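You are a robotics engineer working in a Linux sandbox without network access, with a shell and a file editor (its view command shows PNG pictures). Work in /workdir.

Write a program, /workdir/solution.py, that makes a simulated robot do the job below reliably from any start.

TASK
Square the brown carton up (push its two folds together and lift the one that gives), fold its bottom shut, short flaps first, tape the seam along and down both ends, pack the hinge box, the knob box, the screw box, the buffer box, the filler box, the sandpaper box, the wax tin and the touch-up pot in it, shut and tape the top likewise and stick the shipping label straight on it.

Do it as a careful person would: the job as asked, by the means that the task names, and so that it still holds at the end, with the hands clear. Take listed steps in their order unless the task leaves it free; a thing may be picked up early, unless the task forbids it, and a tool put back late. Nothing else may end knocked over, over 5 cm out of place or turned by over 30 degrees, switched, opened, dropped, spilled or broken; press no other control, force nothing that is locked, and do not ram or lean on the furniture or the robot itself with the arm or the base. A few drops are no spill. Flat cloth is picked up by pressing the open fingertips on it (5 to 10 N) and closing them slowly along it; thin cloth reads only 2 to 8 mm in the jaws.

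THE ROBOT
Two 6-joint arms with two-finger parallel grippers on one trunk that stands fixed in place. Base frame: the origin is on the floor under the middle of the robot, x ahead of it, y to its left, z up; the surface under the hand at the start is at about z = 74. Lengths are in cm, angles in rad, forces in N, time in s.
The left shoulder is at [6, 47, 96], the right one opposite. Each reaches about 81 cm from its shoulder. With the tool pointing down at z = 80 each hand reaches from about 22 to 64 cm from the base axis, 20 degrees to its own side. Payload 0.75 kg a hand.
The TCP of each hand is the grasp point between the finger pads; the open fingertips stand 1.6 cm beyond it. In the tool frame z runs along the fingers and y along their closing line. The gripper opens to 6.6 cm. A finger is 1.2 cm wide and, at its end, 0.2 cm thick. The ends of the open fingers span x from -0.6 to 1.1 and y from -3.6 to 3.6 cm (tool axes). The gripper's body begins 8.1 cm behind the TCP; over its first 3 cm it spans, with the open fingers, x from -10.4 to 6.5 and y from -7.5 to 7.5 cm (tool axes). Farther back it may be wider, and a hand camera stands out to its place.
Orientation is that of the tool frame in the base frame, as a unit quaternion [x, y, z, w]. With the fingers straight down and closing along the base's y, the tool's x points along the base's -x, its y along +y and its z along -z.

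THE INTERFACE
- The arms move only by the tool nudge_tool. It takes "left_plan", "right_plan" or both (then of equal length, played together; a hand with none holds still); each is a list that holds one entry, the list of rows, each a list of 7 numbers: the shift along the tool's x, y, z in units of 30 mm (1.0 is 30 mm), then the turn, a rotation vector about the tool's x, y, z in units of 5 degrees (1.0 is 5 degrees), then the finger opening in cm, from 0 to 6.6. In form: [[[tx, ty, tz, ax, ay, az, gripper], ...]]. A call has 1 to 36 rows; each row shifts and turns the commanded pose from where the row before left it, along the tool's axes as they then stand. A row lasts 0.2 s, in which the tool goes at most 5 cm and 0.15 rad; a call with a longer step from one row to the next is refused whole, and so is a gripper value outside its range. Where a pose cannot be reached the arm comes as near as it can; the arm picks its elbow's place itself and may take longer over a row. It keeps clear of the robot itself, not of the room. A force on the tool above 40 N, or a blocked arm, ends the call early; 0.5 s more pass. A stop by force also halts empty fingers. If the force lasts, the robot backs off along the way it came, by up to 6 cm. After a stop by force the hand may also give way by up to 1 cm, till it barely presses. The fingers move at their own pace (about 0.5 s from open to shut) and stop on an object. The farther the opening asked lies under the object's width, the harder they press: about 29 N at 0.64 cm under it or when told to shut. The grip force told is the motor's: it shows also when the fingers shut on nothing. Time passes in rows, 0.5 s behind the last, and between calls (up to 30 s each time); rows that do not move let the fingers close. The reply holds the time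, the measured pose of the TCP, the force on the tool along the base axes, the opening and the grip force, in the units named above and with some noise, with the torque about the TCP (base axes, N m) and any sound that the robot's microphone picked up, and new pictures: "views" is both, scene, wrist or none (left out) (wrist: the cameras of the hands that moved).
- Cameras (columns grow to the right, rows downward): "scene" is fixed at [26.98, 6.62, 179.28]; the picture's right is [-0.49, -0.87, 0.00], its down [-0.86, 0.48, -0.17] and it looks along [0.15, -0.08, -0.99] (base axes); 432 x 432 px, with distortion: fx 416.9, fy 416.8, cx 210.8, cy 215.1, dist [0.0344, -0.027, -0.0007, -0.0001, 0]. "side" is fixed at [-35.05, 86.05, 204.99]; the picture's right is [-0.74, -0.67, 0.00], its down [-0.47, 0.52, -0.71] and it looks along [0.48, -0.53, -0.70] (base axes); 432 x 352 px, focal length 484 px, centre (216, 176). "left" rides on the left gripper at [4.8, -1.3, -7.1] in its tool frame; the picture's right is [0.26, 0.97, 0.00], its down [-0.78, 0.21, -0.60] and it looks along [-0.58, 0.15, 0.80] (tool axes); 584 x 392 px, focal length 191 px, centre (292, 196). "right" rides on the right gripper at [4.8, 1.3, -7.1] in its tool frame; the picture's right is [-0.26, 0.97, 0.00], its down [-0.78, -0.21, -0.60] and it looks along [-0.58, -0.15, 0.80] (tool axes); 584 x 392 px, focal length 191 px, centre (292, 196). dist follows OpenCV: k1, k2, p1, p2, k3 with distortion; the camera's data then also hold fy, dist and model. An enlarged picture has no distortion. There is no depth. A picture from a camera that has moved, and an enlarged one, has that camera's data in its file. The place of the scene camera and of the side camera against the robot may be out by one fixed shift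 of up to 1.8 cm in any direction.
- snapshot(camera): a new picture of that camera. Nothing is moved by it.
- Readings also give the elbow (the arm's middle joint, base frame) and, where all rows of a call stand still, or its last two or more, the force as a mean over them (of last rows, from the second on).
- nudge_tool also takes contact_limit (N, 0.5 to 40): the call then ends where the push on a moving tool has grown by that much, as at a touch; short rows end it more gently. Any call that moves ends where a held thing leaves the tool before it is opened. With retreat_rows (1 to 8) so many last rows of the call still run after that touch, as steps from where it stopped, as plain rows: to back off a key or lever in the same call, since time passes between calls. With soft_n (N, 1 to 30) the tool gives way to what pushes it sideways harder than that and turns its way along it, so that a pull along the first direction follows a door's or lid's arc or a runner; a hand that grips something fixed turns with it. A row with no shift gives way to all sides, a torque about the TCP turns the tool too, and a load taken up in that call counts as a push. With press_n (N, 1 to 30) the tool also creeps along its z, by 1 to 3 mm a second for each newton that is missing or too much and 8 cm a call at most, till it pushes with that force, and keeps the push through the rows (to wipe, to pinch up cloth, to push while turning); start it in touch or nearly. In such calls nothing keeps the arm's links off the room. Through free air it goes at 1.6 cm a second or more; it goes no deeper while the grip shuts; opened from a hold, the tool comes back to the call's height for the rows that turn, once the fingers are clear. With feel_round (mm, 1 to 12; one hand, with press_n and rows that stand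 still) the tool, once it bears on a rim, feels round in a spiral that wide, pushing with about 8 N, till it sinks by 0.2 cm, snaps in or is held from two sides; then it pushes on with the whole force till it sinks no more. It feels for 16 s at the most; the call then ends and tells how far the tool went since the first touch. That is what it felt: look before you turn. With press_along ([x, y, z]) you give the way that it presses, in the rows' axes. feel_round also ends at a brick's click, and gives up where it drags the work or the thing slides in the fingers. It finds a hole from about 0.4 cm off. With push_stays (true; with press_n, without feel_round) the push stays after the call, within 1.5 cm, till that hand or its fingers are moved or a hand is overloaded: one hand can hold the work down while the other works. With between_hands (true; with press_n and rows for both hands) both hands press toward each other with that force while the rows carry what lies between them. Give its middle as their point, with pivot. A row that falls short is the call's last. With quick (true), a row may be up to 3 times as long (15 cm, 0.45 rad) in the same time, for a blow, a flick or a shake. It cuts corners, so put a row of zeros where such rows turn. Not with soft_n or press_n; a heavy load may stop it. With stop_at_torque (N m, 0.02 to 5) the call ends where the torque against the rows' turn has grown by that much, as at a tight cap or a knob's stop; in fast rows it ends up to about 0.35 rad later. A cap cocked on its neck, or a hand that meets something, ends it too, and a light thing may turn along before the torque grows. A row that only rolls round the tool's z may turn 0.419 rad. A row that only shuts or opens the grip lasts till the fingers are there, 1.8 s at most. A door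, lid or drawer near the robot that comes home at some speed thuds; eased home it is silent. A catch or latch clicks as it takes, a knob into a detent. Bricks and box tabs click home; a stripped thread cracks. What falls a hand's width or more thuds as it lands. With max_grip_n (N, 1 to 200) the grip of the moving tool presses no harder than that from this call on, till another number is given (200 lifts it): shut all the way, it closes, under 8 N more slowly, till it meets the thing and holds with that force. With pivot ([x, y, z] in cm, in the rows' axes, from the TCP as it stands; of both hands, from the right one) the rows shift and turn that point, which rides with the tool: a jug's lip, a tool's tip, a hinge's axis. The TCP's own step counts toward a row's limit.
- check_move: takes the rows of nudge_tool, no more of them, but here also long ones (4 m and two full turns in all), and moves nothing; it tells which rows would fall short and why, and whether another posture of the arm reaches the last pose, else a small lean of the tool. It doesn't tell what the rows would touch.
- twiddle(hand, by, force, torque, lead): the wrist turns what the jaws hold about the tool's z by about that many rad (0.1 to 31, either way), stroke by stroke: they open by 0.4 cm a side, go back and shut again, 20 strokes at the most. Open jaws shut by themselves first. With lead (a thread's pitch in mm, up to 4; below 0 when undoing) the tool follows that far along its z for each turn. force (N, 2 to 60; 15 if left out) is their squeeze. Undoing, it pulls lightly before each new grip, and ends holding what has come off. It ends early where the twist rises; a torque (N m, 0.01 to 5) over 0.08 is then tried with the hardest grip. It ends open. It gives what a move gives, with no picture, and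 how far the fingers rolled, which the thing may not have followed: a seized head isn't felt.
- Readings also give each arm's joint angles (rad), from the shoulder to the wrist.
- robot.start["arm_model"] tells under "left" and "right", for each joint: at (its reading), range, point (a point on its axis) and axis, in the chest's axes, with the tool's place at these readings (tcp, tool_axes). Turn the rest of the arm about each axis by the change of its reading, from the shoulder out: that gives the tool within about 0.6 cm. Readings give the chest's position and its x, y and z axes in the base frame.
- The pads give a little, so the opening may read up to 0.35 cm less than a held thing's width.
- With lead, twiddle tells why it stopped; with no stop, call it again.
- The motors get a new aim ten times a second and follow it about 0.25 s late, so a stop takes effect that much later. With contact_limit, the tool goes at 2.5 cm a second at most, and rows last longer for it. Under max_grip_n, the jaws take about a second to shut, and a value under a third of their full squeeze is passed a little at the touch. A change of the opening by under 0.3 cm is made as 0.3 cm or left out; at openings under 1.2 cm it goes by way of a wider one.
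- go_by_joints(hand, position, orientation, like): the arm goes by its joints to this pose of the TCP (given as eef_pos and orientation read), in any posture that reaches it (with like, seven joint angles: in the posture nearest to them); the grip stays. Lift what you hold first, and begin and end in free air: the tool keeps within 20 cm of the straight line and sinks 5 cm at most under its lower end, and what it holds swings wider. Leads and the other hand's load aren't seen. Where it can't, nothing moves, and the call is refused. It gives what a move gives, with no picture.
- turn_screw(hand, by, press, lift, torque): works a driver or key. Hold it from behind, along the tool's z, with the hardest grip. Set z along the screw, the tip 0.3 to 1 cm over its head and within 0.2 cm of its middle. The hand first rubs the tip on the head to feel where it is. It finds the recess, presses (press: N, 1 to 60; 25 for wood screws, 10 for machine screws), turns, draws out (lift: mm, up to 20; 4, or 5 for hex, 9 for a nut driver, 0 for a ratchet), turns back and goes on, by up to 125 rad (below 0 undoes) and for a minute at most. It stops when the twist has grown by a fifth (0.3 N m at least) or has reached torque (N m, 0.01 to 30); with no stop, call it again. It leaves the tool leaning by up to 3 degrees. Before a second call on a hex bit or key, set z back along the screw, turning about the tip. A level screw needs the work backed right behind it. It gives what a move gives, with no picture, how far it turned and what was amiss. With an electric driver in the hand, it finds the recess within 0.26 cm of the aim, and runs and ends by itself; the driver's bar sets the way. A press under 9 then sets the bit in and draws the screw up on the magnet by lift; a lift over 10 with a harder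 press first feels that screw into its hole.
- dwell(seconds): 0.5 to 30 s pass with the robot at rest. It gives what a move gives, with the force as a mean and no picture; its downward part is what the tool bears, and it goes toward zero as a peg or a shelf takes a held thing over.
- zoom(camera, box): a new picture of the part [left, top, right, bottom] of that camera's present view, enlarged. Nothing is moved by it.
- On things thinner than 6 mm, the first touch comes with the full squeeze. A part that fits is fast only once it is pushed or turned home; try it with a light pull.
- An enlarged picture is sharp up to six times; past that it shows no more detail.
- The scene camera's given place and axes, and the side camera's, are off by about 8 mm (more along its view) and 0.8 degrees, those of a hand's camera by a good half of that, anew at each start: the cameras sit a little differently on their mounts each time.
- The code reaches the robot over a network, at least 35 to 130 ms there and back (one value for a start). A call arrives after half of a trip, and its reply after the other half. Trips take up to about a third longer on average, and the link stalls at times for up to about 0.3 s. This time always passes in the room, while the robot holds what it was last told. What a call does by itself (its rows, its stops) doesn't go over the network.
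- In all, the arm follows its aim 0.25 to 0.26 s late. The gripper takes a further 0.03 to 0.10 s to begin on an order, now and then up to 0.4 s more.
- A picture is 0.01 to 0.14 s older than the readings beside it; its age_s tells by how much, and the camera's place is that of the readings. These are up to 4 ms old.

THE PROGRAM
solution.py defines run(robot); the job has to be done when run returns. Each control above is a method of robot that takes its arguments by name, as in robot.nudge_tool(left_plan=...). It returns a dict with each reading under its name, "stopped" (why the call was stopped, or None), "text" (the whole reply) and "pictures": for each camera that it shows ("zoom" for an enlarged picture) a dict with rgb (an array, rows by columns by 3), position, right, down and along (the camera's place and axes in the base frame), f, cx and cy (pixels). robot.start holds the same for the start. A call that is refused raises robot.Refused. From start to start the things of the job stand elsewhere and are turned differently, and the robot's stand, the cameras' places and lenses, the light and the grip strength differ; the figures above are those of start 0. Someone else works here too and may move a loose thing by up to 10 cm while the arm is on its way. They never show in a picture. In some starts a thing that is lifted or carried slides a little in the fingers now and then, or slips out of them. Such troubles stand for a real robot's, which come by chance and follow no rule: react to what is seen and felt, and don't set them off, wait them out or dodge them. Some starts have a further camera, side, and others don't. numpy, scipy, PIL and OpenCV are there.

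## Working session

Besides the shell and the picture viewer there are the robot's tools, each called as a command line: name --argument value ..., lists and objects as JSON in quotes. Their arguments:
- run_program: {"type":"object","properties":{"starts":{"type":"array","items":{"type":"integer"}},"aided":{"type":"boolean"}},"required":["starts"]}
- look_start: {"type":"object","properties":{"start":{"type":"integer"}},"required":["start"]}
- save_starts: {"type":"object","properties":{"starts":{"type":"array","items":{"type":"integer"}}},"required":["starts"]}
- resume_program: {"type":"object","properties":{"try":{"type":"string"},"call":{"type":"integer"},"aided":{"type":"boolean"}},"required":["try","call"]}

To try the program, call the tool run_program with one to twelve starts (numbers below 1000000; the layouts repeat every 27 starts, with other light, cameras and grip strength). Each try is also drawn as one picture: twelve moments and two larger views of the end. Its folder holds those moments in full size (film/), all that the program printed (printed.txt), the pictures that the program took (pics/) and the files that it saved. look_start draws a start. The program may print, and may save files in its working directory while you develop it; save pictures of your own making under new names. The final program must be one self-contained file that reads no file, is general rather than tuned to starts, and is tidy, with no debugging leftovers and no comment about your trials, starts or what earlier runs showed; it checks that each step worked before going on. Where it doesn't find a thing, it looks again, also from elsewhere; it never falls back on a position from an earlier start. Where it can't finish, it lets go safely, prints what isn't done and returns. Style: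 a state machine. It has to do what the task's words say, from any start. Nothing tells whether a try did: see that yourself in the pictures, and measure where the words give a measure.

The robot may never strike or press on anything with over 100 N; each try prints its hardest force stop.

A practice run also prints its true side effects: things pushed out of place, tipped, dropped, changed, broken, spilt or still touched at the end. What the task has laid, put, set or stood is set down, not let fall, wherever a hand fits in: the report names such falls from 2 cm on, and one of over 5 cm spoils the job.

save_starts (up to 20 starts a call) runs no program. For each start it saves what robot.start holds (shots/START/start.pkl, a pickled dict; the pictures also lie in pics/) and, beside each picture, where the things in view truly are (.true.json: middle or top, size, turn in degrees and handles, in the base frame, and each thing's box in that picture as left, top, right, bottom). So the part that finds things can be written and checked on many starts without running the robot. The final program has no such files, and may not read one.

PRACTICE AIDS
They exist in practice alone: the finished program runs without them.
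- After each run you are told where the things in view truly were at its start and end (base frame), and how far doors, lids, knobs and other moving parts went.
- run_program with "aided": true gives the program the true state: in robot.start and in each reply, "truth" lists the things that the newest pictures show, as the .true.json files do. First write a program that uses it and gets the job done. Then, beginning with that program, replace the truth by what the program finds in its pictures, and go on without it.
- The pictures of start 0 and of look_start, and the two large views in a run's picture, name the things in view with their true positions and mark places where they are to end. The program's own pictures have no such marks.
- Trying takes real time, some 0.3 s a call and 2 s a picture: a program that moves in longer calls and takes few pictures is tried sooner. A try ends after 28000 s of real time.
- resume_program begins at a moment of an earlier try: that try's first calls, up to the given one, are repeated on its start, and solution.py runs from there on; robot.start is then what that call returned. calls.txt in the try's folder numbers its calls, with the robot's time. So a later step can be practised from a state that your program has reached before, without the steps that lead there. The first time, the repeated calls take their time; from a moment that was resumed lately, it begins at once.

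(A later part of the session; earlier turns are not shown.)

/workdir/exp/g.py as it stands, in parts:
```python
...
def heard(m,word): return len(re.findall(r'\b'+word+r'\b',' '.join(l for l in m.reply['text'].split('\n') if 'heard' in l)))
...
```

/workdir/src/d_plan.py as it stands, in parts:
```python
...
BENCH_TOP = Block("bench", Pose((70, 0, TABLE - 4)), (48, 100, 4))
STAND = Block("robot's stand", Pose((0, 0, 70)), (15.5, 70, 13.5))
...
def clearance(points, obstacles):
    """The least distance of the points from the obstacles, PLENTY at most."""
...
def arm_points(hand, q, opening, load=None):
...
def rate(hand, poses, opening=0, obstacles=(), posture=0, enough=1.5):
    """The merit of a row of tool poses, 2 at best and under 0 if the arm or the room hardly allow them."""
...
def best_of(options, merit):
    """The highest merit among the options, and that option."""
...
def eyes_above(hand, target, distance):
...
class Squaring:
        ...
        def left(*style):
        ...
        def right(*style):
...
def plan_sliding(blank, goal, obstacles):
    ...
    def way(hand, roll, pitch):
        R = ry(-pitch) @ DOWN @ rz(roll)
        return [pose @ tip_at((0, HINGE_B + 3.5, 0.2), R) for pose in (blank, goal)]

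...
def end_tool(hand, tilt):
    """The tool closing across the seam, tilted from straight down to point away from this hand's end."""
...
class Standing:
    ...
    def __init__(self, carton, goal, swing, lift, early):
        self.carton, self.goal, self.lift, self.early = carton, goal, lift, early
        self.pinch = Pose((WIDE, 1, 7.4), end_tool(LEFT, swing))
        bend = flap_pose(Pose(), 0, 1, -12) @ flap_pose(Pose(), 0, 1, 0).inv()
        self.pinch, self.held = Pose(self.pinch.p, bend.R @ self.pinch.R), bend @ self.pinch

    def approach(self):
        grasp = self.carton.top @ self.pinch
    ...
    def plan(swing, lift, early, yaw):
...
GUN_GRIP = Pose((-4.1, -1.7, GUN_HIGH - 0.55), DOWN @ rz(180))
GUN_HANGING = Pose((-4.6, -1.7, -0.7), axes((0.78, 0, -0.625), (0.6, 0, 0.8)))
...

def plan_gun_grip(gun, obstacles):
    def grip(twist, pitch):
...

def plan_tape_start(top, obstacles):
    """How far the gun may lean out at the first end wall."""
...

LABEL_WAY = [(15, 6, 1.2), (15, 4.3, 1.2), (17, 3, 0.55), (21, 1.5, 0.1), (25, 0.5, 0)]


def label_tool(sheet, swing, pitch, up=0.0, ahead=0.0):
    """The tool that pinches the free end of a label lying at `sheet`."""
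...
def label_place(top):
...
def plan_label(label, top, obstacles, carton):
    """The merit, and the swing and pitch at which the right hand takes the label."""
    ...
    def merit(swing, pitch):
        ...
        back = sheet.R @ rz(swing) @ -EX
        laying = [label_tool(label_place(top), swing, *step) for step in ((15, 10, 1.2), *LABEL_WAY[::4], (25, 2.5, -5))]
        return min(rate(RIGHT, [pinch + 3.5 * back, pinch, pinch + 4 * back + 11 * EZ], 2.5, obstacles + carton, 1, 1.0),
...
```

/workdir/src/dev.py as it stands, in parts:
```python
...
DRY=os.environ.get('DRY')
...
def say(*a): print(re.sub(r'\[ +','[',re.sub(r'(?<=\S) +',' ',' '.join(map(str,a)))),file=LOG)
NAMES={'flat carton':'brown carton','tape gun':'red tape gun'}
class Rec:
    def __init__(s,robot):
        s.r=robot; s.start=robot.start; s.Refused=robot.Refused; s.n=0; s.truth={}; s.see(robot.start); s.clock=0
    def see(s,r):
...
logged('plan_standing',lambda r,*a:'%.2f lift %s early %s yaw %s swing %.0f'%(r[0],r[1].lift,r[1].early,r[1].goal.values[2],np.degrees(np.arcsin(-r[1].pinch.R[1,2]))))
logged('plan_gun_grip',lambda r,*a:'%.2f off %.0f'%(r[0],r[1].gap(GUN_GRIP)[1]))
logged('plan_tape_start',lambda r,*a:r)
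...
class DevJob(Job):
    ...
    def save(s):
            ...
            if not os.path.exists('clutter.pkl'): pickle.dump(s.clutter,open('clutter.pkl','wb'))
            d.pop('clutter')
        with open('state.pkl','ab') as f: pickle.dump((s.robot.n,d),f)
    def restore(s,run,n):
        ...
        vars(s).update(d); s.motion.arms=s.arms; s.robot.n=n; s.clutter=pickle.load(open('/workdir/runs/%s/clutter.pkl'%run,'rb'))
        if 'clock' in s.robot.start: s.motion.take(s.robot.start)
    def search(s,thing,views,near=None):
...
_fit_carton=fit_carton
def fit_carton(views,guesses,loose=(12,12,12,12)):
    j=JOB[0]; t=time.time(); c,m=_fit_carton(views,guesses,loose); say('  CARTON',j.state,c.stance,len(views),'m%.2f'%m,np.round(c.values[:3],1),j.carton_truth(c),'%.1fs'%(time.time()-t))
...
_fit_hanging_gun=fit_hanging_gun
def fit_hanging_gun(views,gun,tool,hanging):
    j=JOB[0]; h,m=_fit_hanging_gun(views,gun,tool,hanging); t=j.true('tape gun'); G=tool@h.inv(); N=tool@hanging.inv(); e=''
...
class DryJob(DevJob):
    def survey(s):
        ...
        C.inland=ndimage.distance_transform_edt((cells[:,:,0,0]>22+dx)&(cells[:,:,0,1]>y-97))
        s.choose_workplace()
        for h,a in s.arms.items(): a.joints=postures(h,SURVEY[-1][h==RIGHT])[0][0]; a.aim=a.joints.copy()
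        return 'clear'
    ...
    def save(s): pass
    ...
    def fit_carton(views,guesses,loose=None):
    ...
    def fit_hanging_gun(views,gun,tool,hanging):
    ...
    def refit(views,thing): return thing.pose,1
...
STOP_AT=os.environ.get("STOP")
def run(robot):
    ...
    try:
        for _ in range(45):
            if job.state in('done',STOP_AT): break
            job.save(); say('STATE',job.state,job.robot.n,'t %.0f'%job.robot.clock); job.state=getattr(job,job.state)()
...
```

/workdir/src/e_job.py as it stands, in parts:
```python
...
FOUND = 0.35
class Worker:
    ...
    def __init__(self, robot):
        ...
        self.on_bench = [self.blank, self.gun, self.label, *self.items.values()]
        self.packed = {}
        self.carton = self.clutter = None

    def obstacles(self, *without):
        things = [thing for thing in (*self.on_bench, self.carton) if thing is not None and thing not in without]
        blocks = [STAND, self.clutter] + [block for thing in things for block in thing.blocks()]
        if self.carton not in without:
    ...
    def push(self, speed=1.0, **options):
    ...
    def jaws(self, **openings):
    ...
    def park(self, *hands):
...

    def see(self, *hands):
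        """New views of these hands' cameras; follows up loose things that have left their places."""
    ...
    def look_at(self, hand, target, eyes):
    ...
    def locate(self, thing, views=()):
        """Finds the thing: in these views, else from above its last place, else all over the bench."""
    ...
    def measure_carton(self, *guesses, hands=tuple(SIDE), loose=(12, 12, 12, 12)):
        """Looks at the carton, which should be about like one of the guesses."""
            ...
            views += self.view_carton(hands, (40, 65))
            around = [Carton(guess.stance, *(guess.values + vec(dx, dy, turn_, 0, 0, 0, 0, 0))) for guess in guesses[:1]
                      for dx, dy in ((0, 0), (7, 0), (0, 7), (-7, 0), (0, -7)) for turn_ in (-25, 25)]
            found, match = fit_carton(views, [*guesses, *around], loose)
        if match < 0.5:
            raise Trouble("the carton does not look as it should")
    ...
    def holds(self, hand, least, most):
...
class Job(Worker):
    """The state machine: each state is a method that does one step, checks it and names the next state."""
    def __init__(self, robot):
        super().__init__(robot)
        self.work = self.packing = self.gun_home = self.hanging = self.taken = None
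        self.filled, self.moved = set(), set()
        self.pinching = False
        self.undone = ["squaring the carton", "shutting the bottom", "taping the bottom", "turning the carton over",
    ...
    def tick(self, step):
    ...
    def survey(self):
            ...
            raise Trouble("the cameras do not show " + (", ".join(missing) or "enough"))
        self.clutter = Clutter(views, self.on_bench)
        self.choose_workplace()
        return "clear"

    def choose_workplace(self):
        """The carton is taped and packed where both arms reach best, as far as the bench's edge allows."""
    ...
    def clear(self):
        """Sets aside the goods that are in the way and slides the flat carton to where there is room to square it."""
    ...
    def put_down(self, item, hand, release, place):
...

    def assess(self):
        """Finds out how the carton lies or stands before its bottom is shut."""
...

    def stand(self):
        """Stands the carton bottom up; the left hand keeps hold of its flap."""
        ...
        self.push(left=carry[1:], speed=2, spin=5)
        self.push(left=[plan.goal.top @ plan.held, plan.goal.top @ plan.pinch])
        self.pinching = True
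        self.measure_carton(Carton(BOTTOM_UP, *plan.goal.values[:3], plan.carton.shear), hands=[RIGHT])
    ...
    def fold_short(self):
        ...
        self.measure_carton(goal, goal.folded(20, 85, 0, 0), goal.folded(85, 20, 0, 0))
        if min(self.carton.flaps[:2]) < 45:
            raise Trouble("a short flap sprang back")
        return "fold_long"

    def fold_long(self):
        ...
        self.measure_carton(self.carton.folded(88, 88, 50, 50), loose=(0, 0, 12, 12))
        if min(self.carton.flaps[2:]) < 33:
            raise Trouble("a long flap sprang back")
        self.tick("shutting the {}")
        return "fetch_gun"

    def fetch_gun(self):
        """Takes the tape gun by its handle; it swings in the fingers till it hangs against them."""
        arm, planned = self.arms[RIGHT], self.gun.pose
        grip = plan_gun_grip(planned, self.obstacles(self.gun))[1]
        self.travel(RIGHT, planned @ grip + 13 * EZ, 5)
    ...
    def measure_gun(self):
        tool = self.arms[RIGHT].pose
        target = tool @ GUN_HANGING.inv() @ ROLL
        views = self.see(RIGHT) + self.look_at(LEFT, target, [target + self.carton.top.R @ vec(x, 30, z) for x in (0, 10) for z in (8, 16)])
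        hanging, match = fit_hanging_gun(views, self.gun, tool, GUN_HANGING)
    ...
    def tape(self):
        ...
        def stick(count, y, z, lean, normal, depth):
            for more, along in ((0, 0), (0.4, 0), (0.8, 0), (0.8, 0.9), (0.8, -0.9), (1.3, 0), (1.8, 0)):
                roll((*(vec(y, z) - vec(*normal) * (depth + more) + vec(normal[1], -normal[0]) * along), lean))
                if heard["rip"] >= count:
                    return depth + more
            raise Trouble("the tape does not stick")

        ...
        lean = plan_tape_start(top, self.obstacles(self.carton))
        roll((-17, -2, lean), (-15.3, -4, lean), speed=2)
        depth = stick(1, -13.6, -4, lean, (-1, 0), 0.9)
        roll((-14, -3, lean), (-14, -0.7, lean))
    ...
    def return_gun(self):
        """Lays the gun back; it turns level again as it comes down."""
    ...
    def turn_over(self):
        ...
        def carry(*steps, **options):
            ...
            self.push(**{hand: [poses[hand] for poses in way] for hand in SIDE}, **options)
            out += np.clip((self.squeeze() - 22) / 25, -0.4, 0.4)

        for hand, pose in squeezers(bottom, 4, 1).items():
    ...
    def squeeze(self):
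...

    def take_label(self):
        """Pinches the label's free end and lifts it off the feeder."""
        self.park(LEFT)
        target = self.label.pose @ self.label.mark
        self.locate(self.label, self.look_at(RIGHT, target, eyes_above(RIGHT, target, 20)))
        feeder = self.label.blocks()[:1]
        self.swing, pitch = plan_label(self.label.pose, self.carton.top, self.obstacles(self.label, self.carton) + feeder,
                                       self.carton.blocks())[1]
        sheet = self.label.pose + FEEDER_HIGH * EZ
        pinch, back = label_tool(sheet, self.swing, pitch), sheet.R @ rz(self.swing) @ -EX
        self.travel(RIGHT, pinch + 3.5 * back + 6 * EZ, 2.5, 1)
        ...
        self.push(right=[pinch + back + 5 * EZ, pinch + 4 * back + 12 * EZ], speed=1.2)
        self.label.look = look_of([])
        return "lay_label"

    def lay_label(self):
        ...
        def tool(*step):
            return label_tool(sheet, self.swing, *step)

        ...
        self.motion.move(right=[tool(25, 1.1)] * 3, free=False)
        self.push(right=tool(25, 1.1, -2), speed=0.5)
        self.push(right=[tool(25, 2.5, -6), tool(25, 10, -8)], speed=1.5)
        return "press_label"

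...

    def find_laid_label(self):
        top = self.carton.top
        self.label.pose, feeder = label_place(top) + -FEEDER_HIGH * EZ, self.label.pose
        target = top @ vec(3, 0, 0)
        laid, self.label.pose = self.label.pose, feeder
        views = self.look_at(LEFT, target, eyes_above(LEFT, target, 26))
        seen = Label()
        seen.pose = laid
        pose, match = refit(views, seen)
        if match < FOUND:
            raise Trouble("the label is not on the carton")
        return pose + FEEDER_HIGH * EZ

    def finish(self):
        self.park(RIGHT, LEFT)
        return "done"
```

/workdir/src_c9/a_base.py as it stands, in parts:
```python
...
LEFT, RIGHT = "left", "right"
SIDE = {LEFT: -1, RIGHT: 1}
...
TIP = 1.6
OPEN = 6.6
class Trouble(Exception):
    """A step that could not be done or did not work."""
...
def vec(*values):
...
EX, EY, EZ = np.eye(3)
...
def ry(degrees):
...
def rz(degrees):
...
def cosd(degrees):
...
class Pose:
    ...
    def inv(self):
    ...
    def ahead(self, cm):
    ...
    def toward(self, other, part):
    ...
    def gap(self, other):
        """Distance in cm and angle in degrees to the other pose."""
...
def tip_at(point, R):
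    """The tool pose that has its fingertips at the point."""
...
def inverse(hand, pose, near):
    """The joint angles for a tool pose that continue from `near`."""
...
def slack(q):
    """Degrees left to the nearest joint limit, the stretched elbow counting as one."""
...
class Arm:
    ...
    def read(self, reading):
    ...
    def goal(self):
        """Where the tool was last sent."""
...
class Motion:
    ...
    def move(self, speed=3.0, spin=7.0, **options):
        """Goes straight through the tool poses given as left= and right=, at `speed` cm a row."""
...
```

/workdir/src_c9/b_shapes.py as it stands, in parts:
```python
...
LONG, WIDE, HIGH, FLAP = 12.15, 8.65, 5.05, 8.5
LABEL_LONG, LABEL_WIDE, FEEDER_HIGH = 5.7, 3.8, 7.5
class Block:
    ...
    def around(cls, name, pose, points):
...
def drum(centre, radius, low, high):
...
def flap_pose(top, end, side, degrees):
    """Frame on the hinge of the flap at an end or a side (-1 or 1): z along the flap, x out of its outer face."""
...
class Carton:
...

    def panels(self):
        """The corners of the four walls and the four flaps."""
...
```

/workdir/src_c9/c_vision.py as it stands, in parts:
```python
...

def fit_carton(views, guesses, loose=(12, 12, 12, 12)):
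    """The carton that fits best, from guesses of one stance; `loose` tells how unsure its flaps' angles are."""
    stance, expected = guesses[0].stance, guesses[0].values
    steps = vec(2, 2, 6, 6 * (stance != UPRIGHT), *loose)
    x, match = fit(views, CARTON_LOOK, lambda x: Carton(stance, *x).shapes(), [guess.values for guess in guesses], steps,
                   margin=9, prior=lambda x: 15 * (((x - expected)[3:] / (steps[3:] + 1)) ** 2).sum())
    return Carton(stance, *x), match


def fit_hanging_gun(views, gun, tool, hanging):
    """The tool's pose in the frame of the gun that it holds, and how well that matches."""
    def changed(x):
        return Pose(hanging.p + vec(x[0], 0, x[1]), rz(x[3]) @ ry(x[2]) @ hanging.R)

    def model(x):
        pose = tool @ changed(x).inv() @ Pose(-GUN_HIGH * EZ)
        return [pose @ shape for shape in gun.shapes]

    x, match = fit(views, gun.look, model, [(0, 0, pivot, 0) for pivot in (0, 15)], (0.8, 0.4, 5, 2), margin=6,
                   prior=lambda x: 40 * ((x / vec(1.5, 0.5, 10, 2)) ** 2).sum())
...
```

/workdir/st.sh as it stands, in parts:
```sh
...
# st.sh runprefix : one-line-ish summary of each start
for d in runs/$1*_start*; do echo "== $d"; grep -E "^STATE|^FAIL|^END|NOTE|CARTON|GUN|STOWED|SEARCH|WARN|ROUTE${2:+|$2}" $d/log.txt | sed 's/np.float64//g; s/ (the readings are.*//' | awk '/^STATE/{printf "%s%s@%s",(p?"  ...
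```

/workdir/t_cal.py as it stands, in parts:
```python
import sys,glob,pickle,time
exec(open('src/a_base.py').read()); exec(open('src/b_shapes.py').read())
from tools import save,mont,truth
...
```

```bash
cd /workdir; cat > ed.py <<'E'
def sub(path,*pairs):
    s=open('/workdir/src/'+path).read()
    for a,b in zip(pairs[::2],pairs[1::2]):
        if isinstance(a,tuple):
            assert s.count(a[0])==1,(a[0],s.count(a[0])); i=s.index(a[0]); j=s.index(a[1],i+1) if a[1] else len(s); s=s[:i]+b+s[j:]
        else:
            assert s.count(a)==1,(a,s.count(a)); s=s.replace(a,b)
    open('/workdir/src/'+path,'w').write(s)
E
python3 - <<'E'
from ed import sub
sub('b_shapes.py','''    def panels(self):''','''    def around(self):
        """Like cartons, shifted and turned about this one."""
        return [self] + [Carton(self.stance, *(self.values + np.r_[x, y, yaw, np.zeros(5)]))
                         for x, y in ((0, 0), (7, 0), (0, 7), (-7, 0), (0, -7)) for yaw in (-25, 25)]

    def panels(self):''')
sub('c_vision.py',('def fit_carton(','def fit_hanging_gun('),'''def fit_carton(views, guesses, loose=(12, 12, 12, 12)):
    """The carton that fits best, starting from the guesses; `loose` tells how unsure its flaps' angles are."""
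    fits = []
    for stance in dict.fromkeys(guess.stance for guess in guesses):
        starts = [guess.values for guess in guesses if guess.stance == stance]
        steps = vec(2, 2, 6, 6 * (stance != UPRIGHT), *np.multiply(loose, stance != LYING))
        x, match = fit(views, CARTON_LOOK, lambda x: Carton(stance, *x).shapes(), starts, steps, margin=9,
                       prior=lambda x: 15 * (((x - starts[0])[3:] / (steps[3:] + 1)) ** 2).sum())
        fits.append((Carton(stance, *x), match))
    return max(fits, key=lambda one: one[1])


''','''        return [pose @ shape for shape in gun.shapes]

    x, match = fit(views, gun.look''','''        return [pose @ shape for shape in (*gun.shapes, drum(ROLLER, 1.2, 0.4, 5.4))]

    x, match = fit(views, gun.look''')
sub('d_plan.py',('        self.pinch = Pose((WIDE, 1, 7.4)','    def approach('),'''        self.pinch = Pose((WIDE, 1, 7.4), end_tool(LEFT, swing))
        self.held = flap_pose(Pose(), 0, 1, -4) @ flap_pose(Pose(), 0, 1, 0).inv() @ self.pinch

''',('def plan_gun_grip(','def plan_tape_start('),'''def plan_gun_grip(gun, home, obstacles):
    """The tool's pose in the gun's frame for taking it where it lies and laying it back at `home`."""
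    def grip(twist, pitch):
        return Pose(GUN_GRIP.p, ry(-pitch) @ rz(twist) @ GUN_GRIP.R)

    def merit(twist, pitch):
        way = [grip(twist, pitch) + up for up in (vec(0, 0, 0), 5 * EZ, vec(-4, 0, 14))]
        reach = min(rate(RIGHT, [place @ pose for pose in way], 5, obstacles) for place in (gun, home))
        return reach - abs(twist) / 20 - abs(pitch) / 30

    return grip(*best_of(product((0, -6, 6, -12, 12), (0, -8, 8)), merit)[1])


''','*LABEL_WAY[::4], (25, 2.5, -5))','*LABEL_WAY[::4], *LABEL_OFF)','(25, 0.5, 0)]\n','(25, 0.5, 0)]\nLABEL_OFF = [(25, 1.1, -2), (27, 2.5, -3.5), (38, 7, -3.5)]\n',
'''        return [pose @ tip_at((0, HINGE_B + 3.5, 0.2), R) for pose in (blank, goal)]''','''        return [pose @ tip_at((0, HINGE_B + 3.5, 0), R) for pose in (blank, blank.toward(goal, 1.25))]''')
sub('e_job.py',
'''        self.packed = {}
        self.carton = self.clutter = None
''','''        self.fixed, self.packed = [STAND], {}
        self.carton = self.clutter = None
''',
'blocks = [STAND, self.clutter] + [block','blocks = self.fixed + [block',
'''        self.clutter = Clutter(views, self.on_bench)
''','''        self.clutter = Clutter(views, self.on_bench)
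        self.fixed.append(self.clutter)
''',
'''    def see(self, *hands):''','''    def draw_back(self, hand):
        """Takes the hand out of a tight place by the freest short way."""
        arm, obstacles = self.arms[hand], self.obstacles() + [BENCH_TOP]

        def room(pose):
            q = inverse(hand, pose, arm.q)
            return clearance(arm_points(hand, q, arm.grip, arm.load), obstacles) + min(slack(q), 0)

        for _ in range(3):
            here = arm.pose
            if room(here) < 2.5:
                ways = [here.ahead(-back) + up * EZ for back, up in ((0, 6), (3, 4), (5, 1))]
                self.motion.move(**{hand: max(ways, key=lambda pose: room(pose) + room(here.toward(pose, 0.5)))}, speed=1.5, free=False)

    def see(self, *hands):''',
('            around = [Carton(guess.stance','        if match < 0.5:'),'''            found, match = fit_carton(views, [near for guess in guesses for near in guess.around()], loose)
''',
'''self.gun_home = self.hanging = self.taken = None
        self.filled, self.moved = set(), set()
''','''self.gun_home = self.hanging = self.taken = self.label_swing = None
        self.filled, self.moved, self.lost = set(), set(), []
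''',
('    def assess(self):','    def stand(self):'),'''    def likely_cartons(self):
        """How the carton may lie or stand, given what is done."""
        last = self.carton
        if "taping the bottom" in self.undone and last.stance == LYING:
            return [last.sheared(shear) for shear in (last.shear, 10, 45, 80)]
        if "turning the carton over" in self.undone and "taping the bottom" not in self.undone:
            return [last, Carton(BOTTOM_UP, *last.values[:3], 0, 90, 90, 90, 90), Carton(UPRIGHT, *last.values[:3])]
        standing = [last, *(last.folded(short, short, long, long) for short, long in ((0, 0), (88, 0), (88, 50), (88, 88)))]
        if "shutting the bottom" in self.undone:
            return standing + [Carton(LYING, *last.values[:2], yaw) for yaw in (0, 45)]
        return standing

    def assess(self):
        """Looks how the carton lies or stands and picks the step that comes next."""
        self.measure_carton(*self.likely_cartons())
        carton, angle = self.carton, 90 - self.carton.shear
        if carton.stance == LYING:
            if angle > 68:
                self.tick("squaring the carton")
                return "stand"
            if angle > 22:
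                return "square"
            self.blank.pose, self.carton = carton.foot @ Pose((0, 2 * WIDE * cosd(angle), 0)), None
            self.on_bench.append(self.blank)
            return "clear"
        if carton.stance == BOTTOM_UP and "taping the bottom" not in self.undone:
            return "turn_over"
        if carton.stance == UPRIGHT:
            self.tick("turning the carton over")
            if "packing" in self.undone:
                return "pack"
            if "taping the top" not in self.undone:
                return "take_label" if self.label_swing is None else "press_label"
        return self.next_fold()

    def next_fold(self):
        flaps, (cm, degrees) = self.carton.flaps, self.carton.foot.gap(self.work)
        if max(flaps[2:]) < 25 and (min(flaps[:2]) < 45 or cm > 3 or degrees > 8):
            return "fold_short"
        if min(flaps[2:]) < 33:
            return "fold_long"
        self.tick("shutting the {}")
        return "fetch_gun"

''',
'''        self.push(left=[plan.goal.top @ plan.held, plan.goal.top @ plan.pinch])
''','''        self.push(left=[plan.goal.top @ plan.held, plan.goal.top @ plan.pinch + -0.2 * EZ])
''',
'''        if min(self.carton.flaps[:2]) < 45:
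            raise Trouble("a short flap sprang back")
        return "fold_long"
''','''        return self.next_fold()
''',
'''        if min(self.carton.flaps[2:]) < 33:
            raise Trouble("a long flap sprang back")
        self.tick("shutting the {}")
        return "fetch_gun"

    def fetch_gun''','''        return self.next_fold()

    def fetch_gun''',
'plan_gun_grip(planned, self.obstacles(self.gun))[1]','plan_gun_grip(planned, self.gun_home, self.obstacles(self.gun))',
'target = tool @ GUN_HANGING.inv() @ ROLL\n','target = tool @ GUN_HANGING.inv() @ ((ROLL + ROLLER) / 2)\n',
'((0, 0), (0.4, 0), (0.8, 0), (0.8, 0.9), (0.8, -0.9), (1.3, 0), (1.8, 0))','((0, 0), (0.4, 0), (0.9, 0), (1.4, 0), (1, 0.8), (1, -0.7), (2, 0))',
'''(-15.3, -4, lean), speed=2)
        depth = stick(1, -13.6, -4, lean, (-1, 0), 0.9)''','''(-15.3, -3.8, lean), speed=2)
        depth = stick(1, -13.6, -3.8, lean, (-1, 0), 1.3)''',
'''                if heard["rip"] >= count:
                    return depth + more
''','''                if heard["rip"] >= count:
                    return depth + min(more, 0.5)
''',
'''            out += np.clip((self.squeeze() - 22) / 25, -0.4, 0.4)
''','''            strain = np.linalg.norm(left.tip - right.tip) - np.linalg.norm(left.goal.ahead(TIP).p - right.goal.ahead(TIP).p)
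            out += np.clip((self.squeeze() - 18) / 60 + (strain - 2.1) / 4, -0.4, 0.4)
''',
('    def take_label(self):','        sheet = self.label.pose + FEEDER'),'''    def take_label(self):
        """Pinches the label's free end and lifts it off the feeder."""
        self.park(LEFT)
        target = self.label.pose @ self.label.mark
        self.locate(self.label, self.look_at(RIGHT, target, eyes_above(RIGHT, target, 20)))
        feeder = self.label.blocks()[:1]
        swing, pitch = plan_label(self.label.pose, self.carton.top, self.obstacles(self.label, self.carton) + feeder,
                                  self.carton.blocks())[1]
''',
'label_tool(sheet, self.swing, pitch), sheet.R @ rz(self.swing) @ -EX','label_tool(sheet, swing, pitch), sheet.R @ rz(swing) @ -EX',
'''        self.label.look = look_of([])
''','''        self.on_bench.remove(self.label)
        self.fixed += feeder
        self.label_swing = swing
''',
'label_tool(sheet, self.swing, *step)','label_tool(sheet, self.label_swing, *step)',
'''        self.push(right=tool(25, 1.1, -2), speed=0.5)
        self.push(right=[tool(25, 2.5, -6), tool(25, 10, -8)], speed=1.5)
''','''        self.push(right=tool(*LABEL_OFF[0]), speed=0.5)
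        self.push(right=[tool(*step) for step in LABEL_OFF[1:]], speed=1.5)
''',
('    def find_laid_label(self):',None),'''    def find_laid_label(self):
        laid, target = Label(), self.carton.top @ vec(3, 0, 0)
        laid.pose = label_place(self.carton.top) + -FEEDER_HIGH * EZ
        pose, match = refit(self.look_at(LEFT, target, eyes_above(LEFT, target, 26)), laid)
        if match < FOUND:
            self.on_bench.append(self.label)
            self.label_swing = None
            raise Trouble("the label is not on the carton")
        return pose + FEEDER_HIGH * EZ

    def finish(self):
        self.park(RIGHT, LEFT)
        return "done"

    def unhand(self):
        """Lays back what a hand still holds and takes both hands clear."""
        thing, holder, grasp = self.taken or (None, None, None)
        if thing and not self.holds(holder, 1.2, OPEN):
            self.arms[holder].load = self.taken = holder = None
            self.on_bench.append(thing)
            self.lost.append(thing)
        self.pinching = False
        free = [hand for hand in SIDE if hand != holder]
        self.jaws(**{hand: np.clip(round(self.arms[hand].opening + 1.2, 1), 3, OPEN) for hand in free})
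        for hand in SIDE:
            self.draw_back(hand)
        self.park(*free)
        if holder and thing is self.gun:
            self.return_gun()
        elif holder:
            self.put_down(thing, holder, grasp, thing.pose)
        self.park(*SIDE)

    def recover(self):
        """After trouble: frees the hands and finds out anew where things are."""
        if self.clutter is None:
            return "survey"
        self.unhand()
        while self.lost:
            self.locate(self.lost[0])
            self.lost.pop(0)
        if self.carton is not None:
            return "assess"
        self.locate(self.blank)
        return "clear"

    def give_up(self):
        """Lets go safely."""
        if self.clutter is not None:
            self.unhand()
        return "done"


MOST_VISITS = {"survey": 2, "clear": 12, "pack": 40, "assess": 16, "recover": 14, "fold_short": 8, "give_up": 3}


def run(robot):
    job, state, visits = Job(robot), "survey", Counter()
    while state != "done":
        visits[state] += 1
        if visits[state] > MOST_VISITS.get(state, 6):
            state = "done" if state == "give_up" else "give_up"
            continue
        try:
            state = getattr(job, state)()
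        except (Trouble, robot.Refused) as trouble:
            print(f"{state}: {trouble}")
            state = state if state == "give_up" else "recover"
    print("Not done: " + ", ".join(job.undone) if job.undone else "The carton is packed, sealed and labelled.")
''')
sub('dev.py',"lambda r,*a:'%.2f off %.0f'%(r[0],r[1].gap(GUN_GRIP)[1])","lambda r,*a:'off %.0f'%r.gap(GUN_GRIP)[1]",
"            d.pop('clutter')\n","            d.pop('clutter'); d['fixed']=[b for b in s.fixed if b is not s.clutter]\n",
"        if 'clock' in s.robot.start:","        s.fixed.append(s.clutter)\n        if 'clock' in s.robot.start:",
"        s.choose_workplace()\n","        s.choose_workplace(); s.fixed.append(C)\n",
("    try:\n        for _ in range(45):",None),'''    visits=Counter()
    try:
        while job.state not in('done',STOP_AT):
            visits[job.state]+=1
            if visits[job.state]>min(MOST_VISITS.get(job.state,6),PATIENCE if job.state=='recover' else 99):
                job.state='done' if job.state=='give_up' else 'give_up'; continue
            job.save(); say('STATE',job.state,job.robot.n,'t %.0f'%job.robot.clock)
            try: job.state=getattr(job,job.state)()
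            except (Trouble,robot.Refused) as e:
                say('TROUBLE',job.state,job.robot.n,e,[f.lineno for f in traceback.extract_tb(e.__traceback__)[1:3]])
                if DRY: raise
                job.robot.snapshot(camera='scene'); job.state=job.state if job.state=='give_up' else 'recover'
    except Exception as e:
        say('FAIL',job.state,job.robot.n,repr(e),'' if isinstance(e,Trouble) else traceback.format_exc())
    if not DRY: job.robot.snapshot(camera='scene')
    say('END',job.state,job.robot.n,'t %.0f'%job.robot.clock,job.undone)
PATIENCE=5
''')
E
sed -i 's/\^STATE|^FAIL/^STATE|^TROUBLE|^FAIL/' st.sh; ./mk.sh; python3 dry.py 2,17,8; for k in 2 17 8; do grep -E "WARN|FAIL|END|Error|TROUBLE|plan_label|gun_grip" /tmp/dry/$k/log.txt | cut -c1-150; done
```

```text
  WARN stand:1869 left/robot's stand 0.2 at 2/4
  PLAN plan_gun_grip off 0 0.0s
  WARN tape:1981 right slack -7 at 2/5 q=[5. 55. 21. 54. 97. -25.]
  WARN stow:2109 left/carton 0.2 at 6/8
  WARN stow:2115 left/carton 0.2 at 4/12
  WARN stow:2109 right/carton 0.2 at 6/8
  WARN stow:2115 right/carton 0.2 at 4/12
  PLAN plan_gun_grip off 0 0.0s
  PLAN plan_label 1.88 (10, 15) 0.1s
  WARN take_label:2138 right/shipping label 0.2 at 0/3
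END done 321 t 759 []
  WARN stand:1869 left/robot's stand 0.1 at 3/4
  PLAN plan_gun_grip off 0 0.0s
  WARN tape:1981 right slack -7 at 2/5 q=[5. 55. 21. 54. 97. -25.]
  WARN stow:2109 left/carton 0.3 at 5/7
  WARN stow:2115 left/carton 0.3 at 4/11
  PLAN plan_gun_grip off 0 0.0s
  PLAN plan_label -4.14 (0, 27) 0.1s
  WARN take_label:2134 right/tape gun -0.5 at 2/3
  WARN take_label:2136 right/tape gun -0.5 at 0/4
  WARN lay_label:2152 right slack -3 at 25/26 q=[78. 54. 49. 111. -108. 19.]
  WARN lay_label:2155 right slack -2 at 0/7 q=[78. 55. 49. 111. -107. 21.]
  WARN lay_label:2156 right slack 0 at 0/8 q=[78. 61. 50. 114. -105. 28.]
  WARN lay_label:2160 right slack 0 at 1/6 q=[81. 62. 43. 124. -105. 26.]
END done 329 t 779 []
  WARN stand:1869 left/robot's stand 0.2 at 3/4
  PLAN plan_gun_grip off 12 0.0s
  WARN fetch_gun:1941 right/tape gun -0.2 at 4/5
  WARN tape:1981 right slack -7 at 2/5 q=[5. 55. 21. 54. 97. -25.]
  WARN stow:2109 left/carton 0.3 at 5/7
  WARN stow:2115 left/carton 0.3 at 4/11
  WARN stow:2109 left/carton 0.2 at 7/8
  WARN stow:2111 left/carton 0.2 at 5/7
  WARN stow:2115 left/carton 0.2 at 0/12
  WARN pick:1727 left/sandpaper box -0.0 at 4/6
  PLAN plan_gun_grip off 12 0.0s
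  WARN fetch_gun:1941 right/tape gun -0.2 at 4/5
  PLAN plan_label 1.88 (10, 15) 0.1s
  WARN take_label:2138 right/shipping label 0.2 at 0/3
END done 311 t 733 []
```

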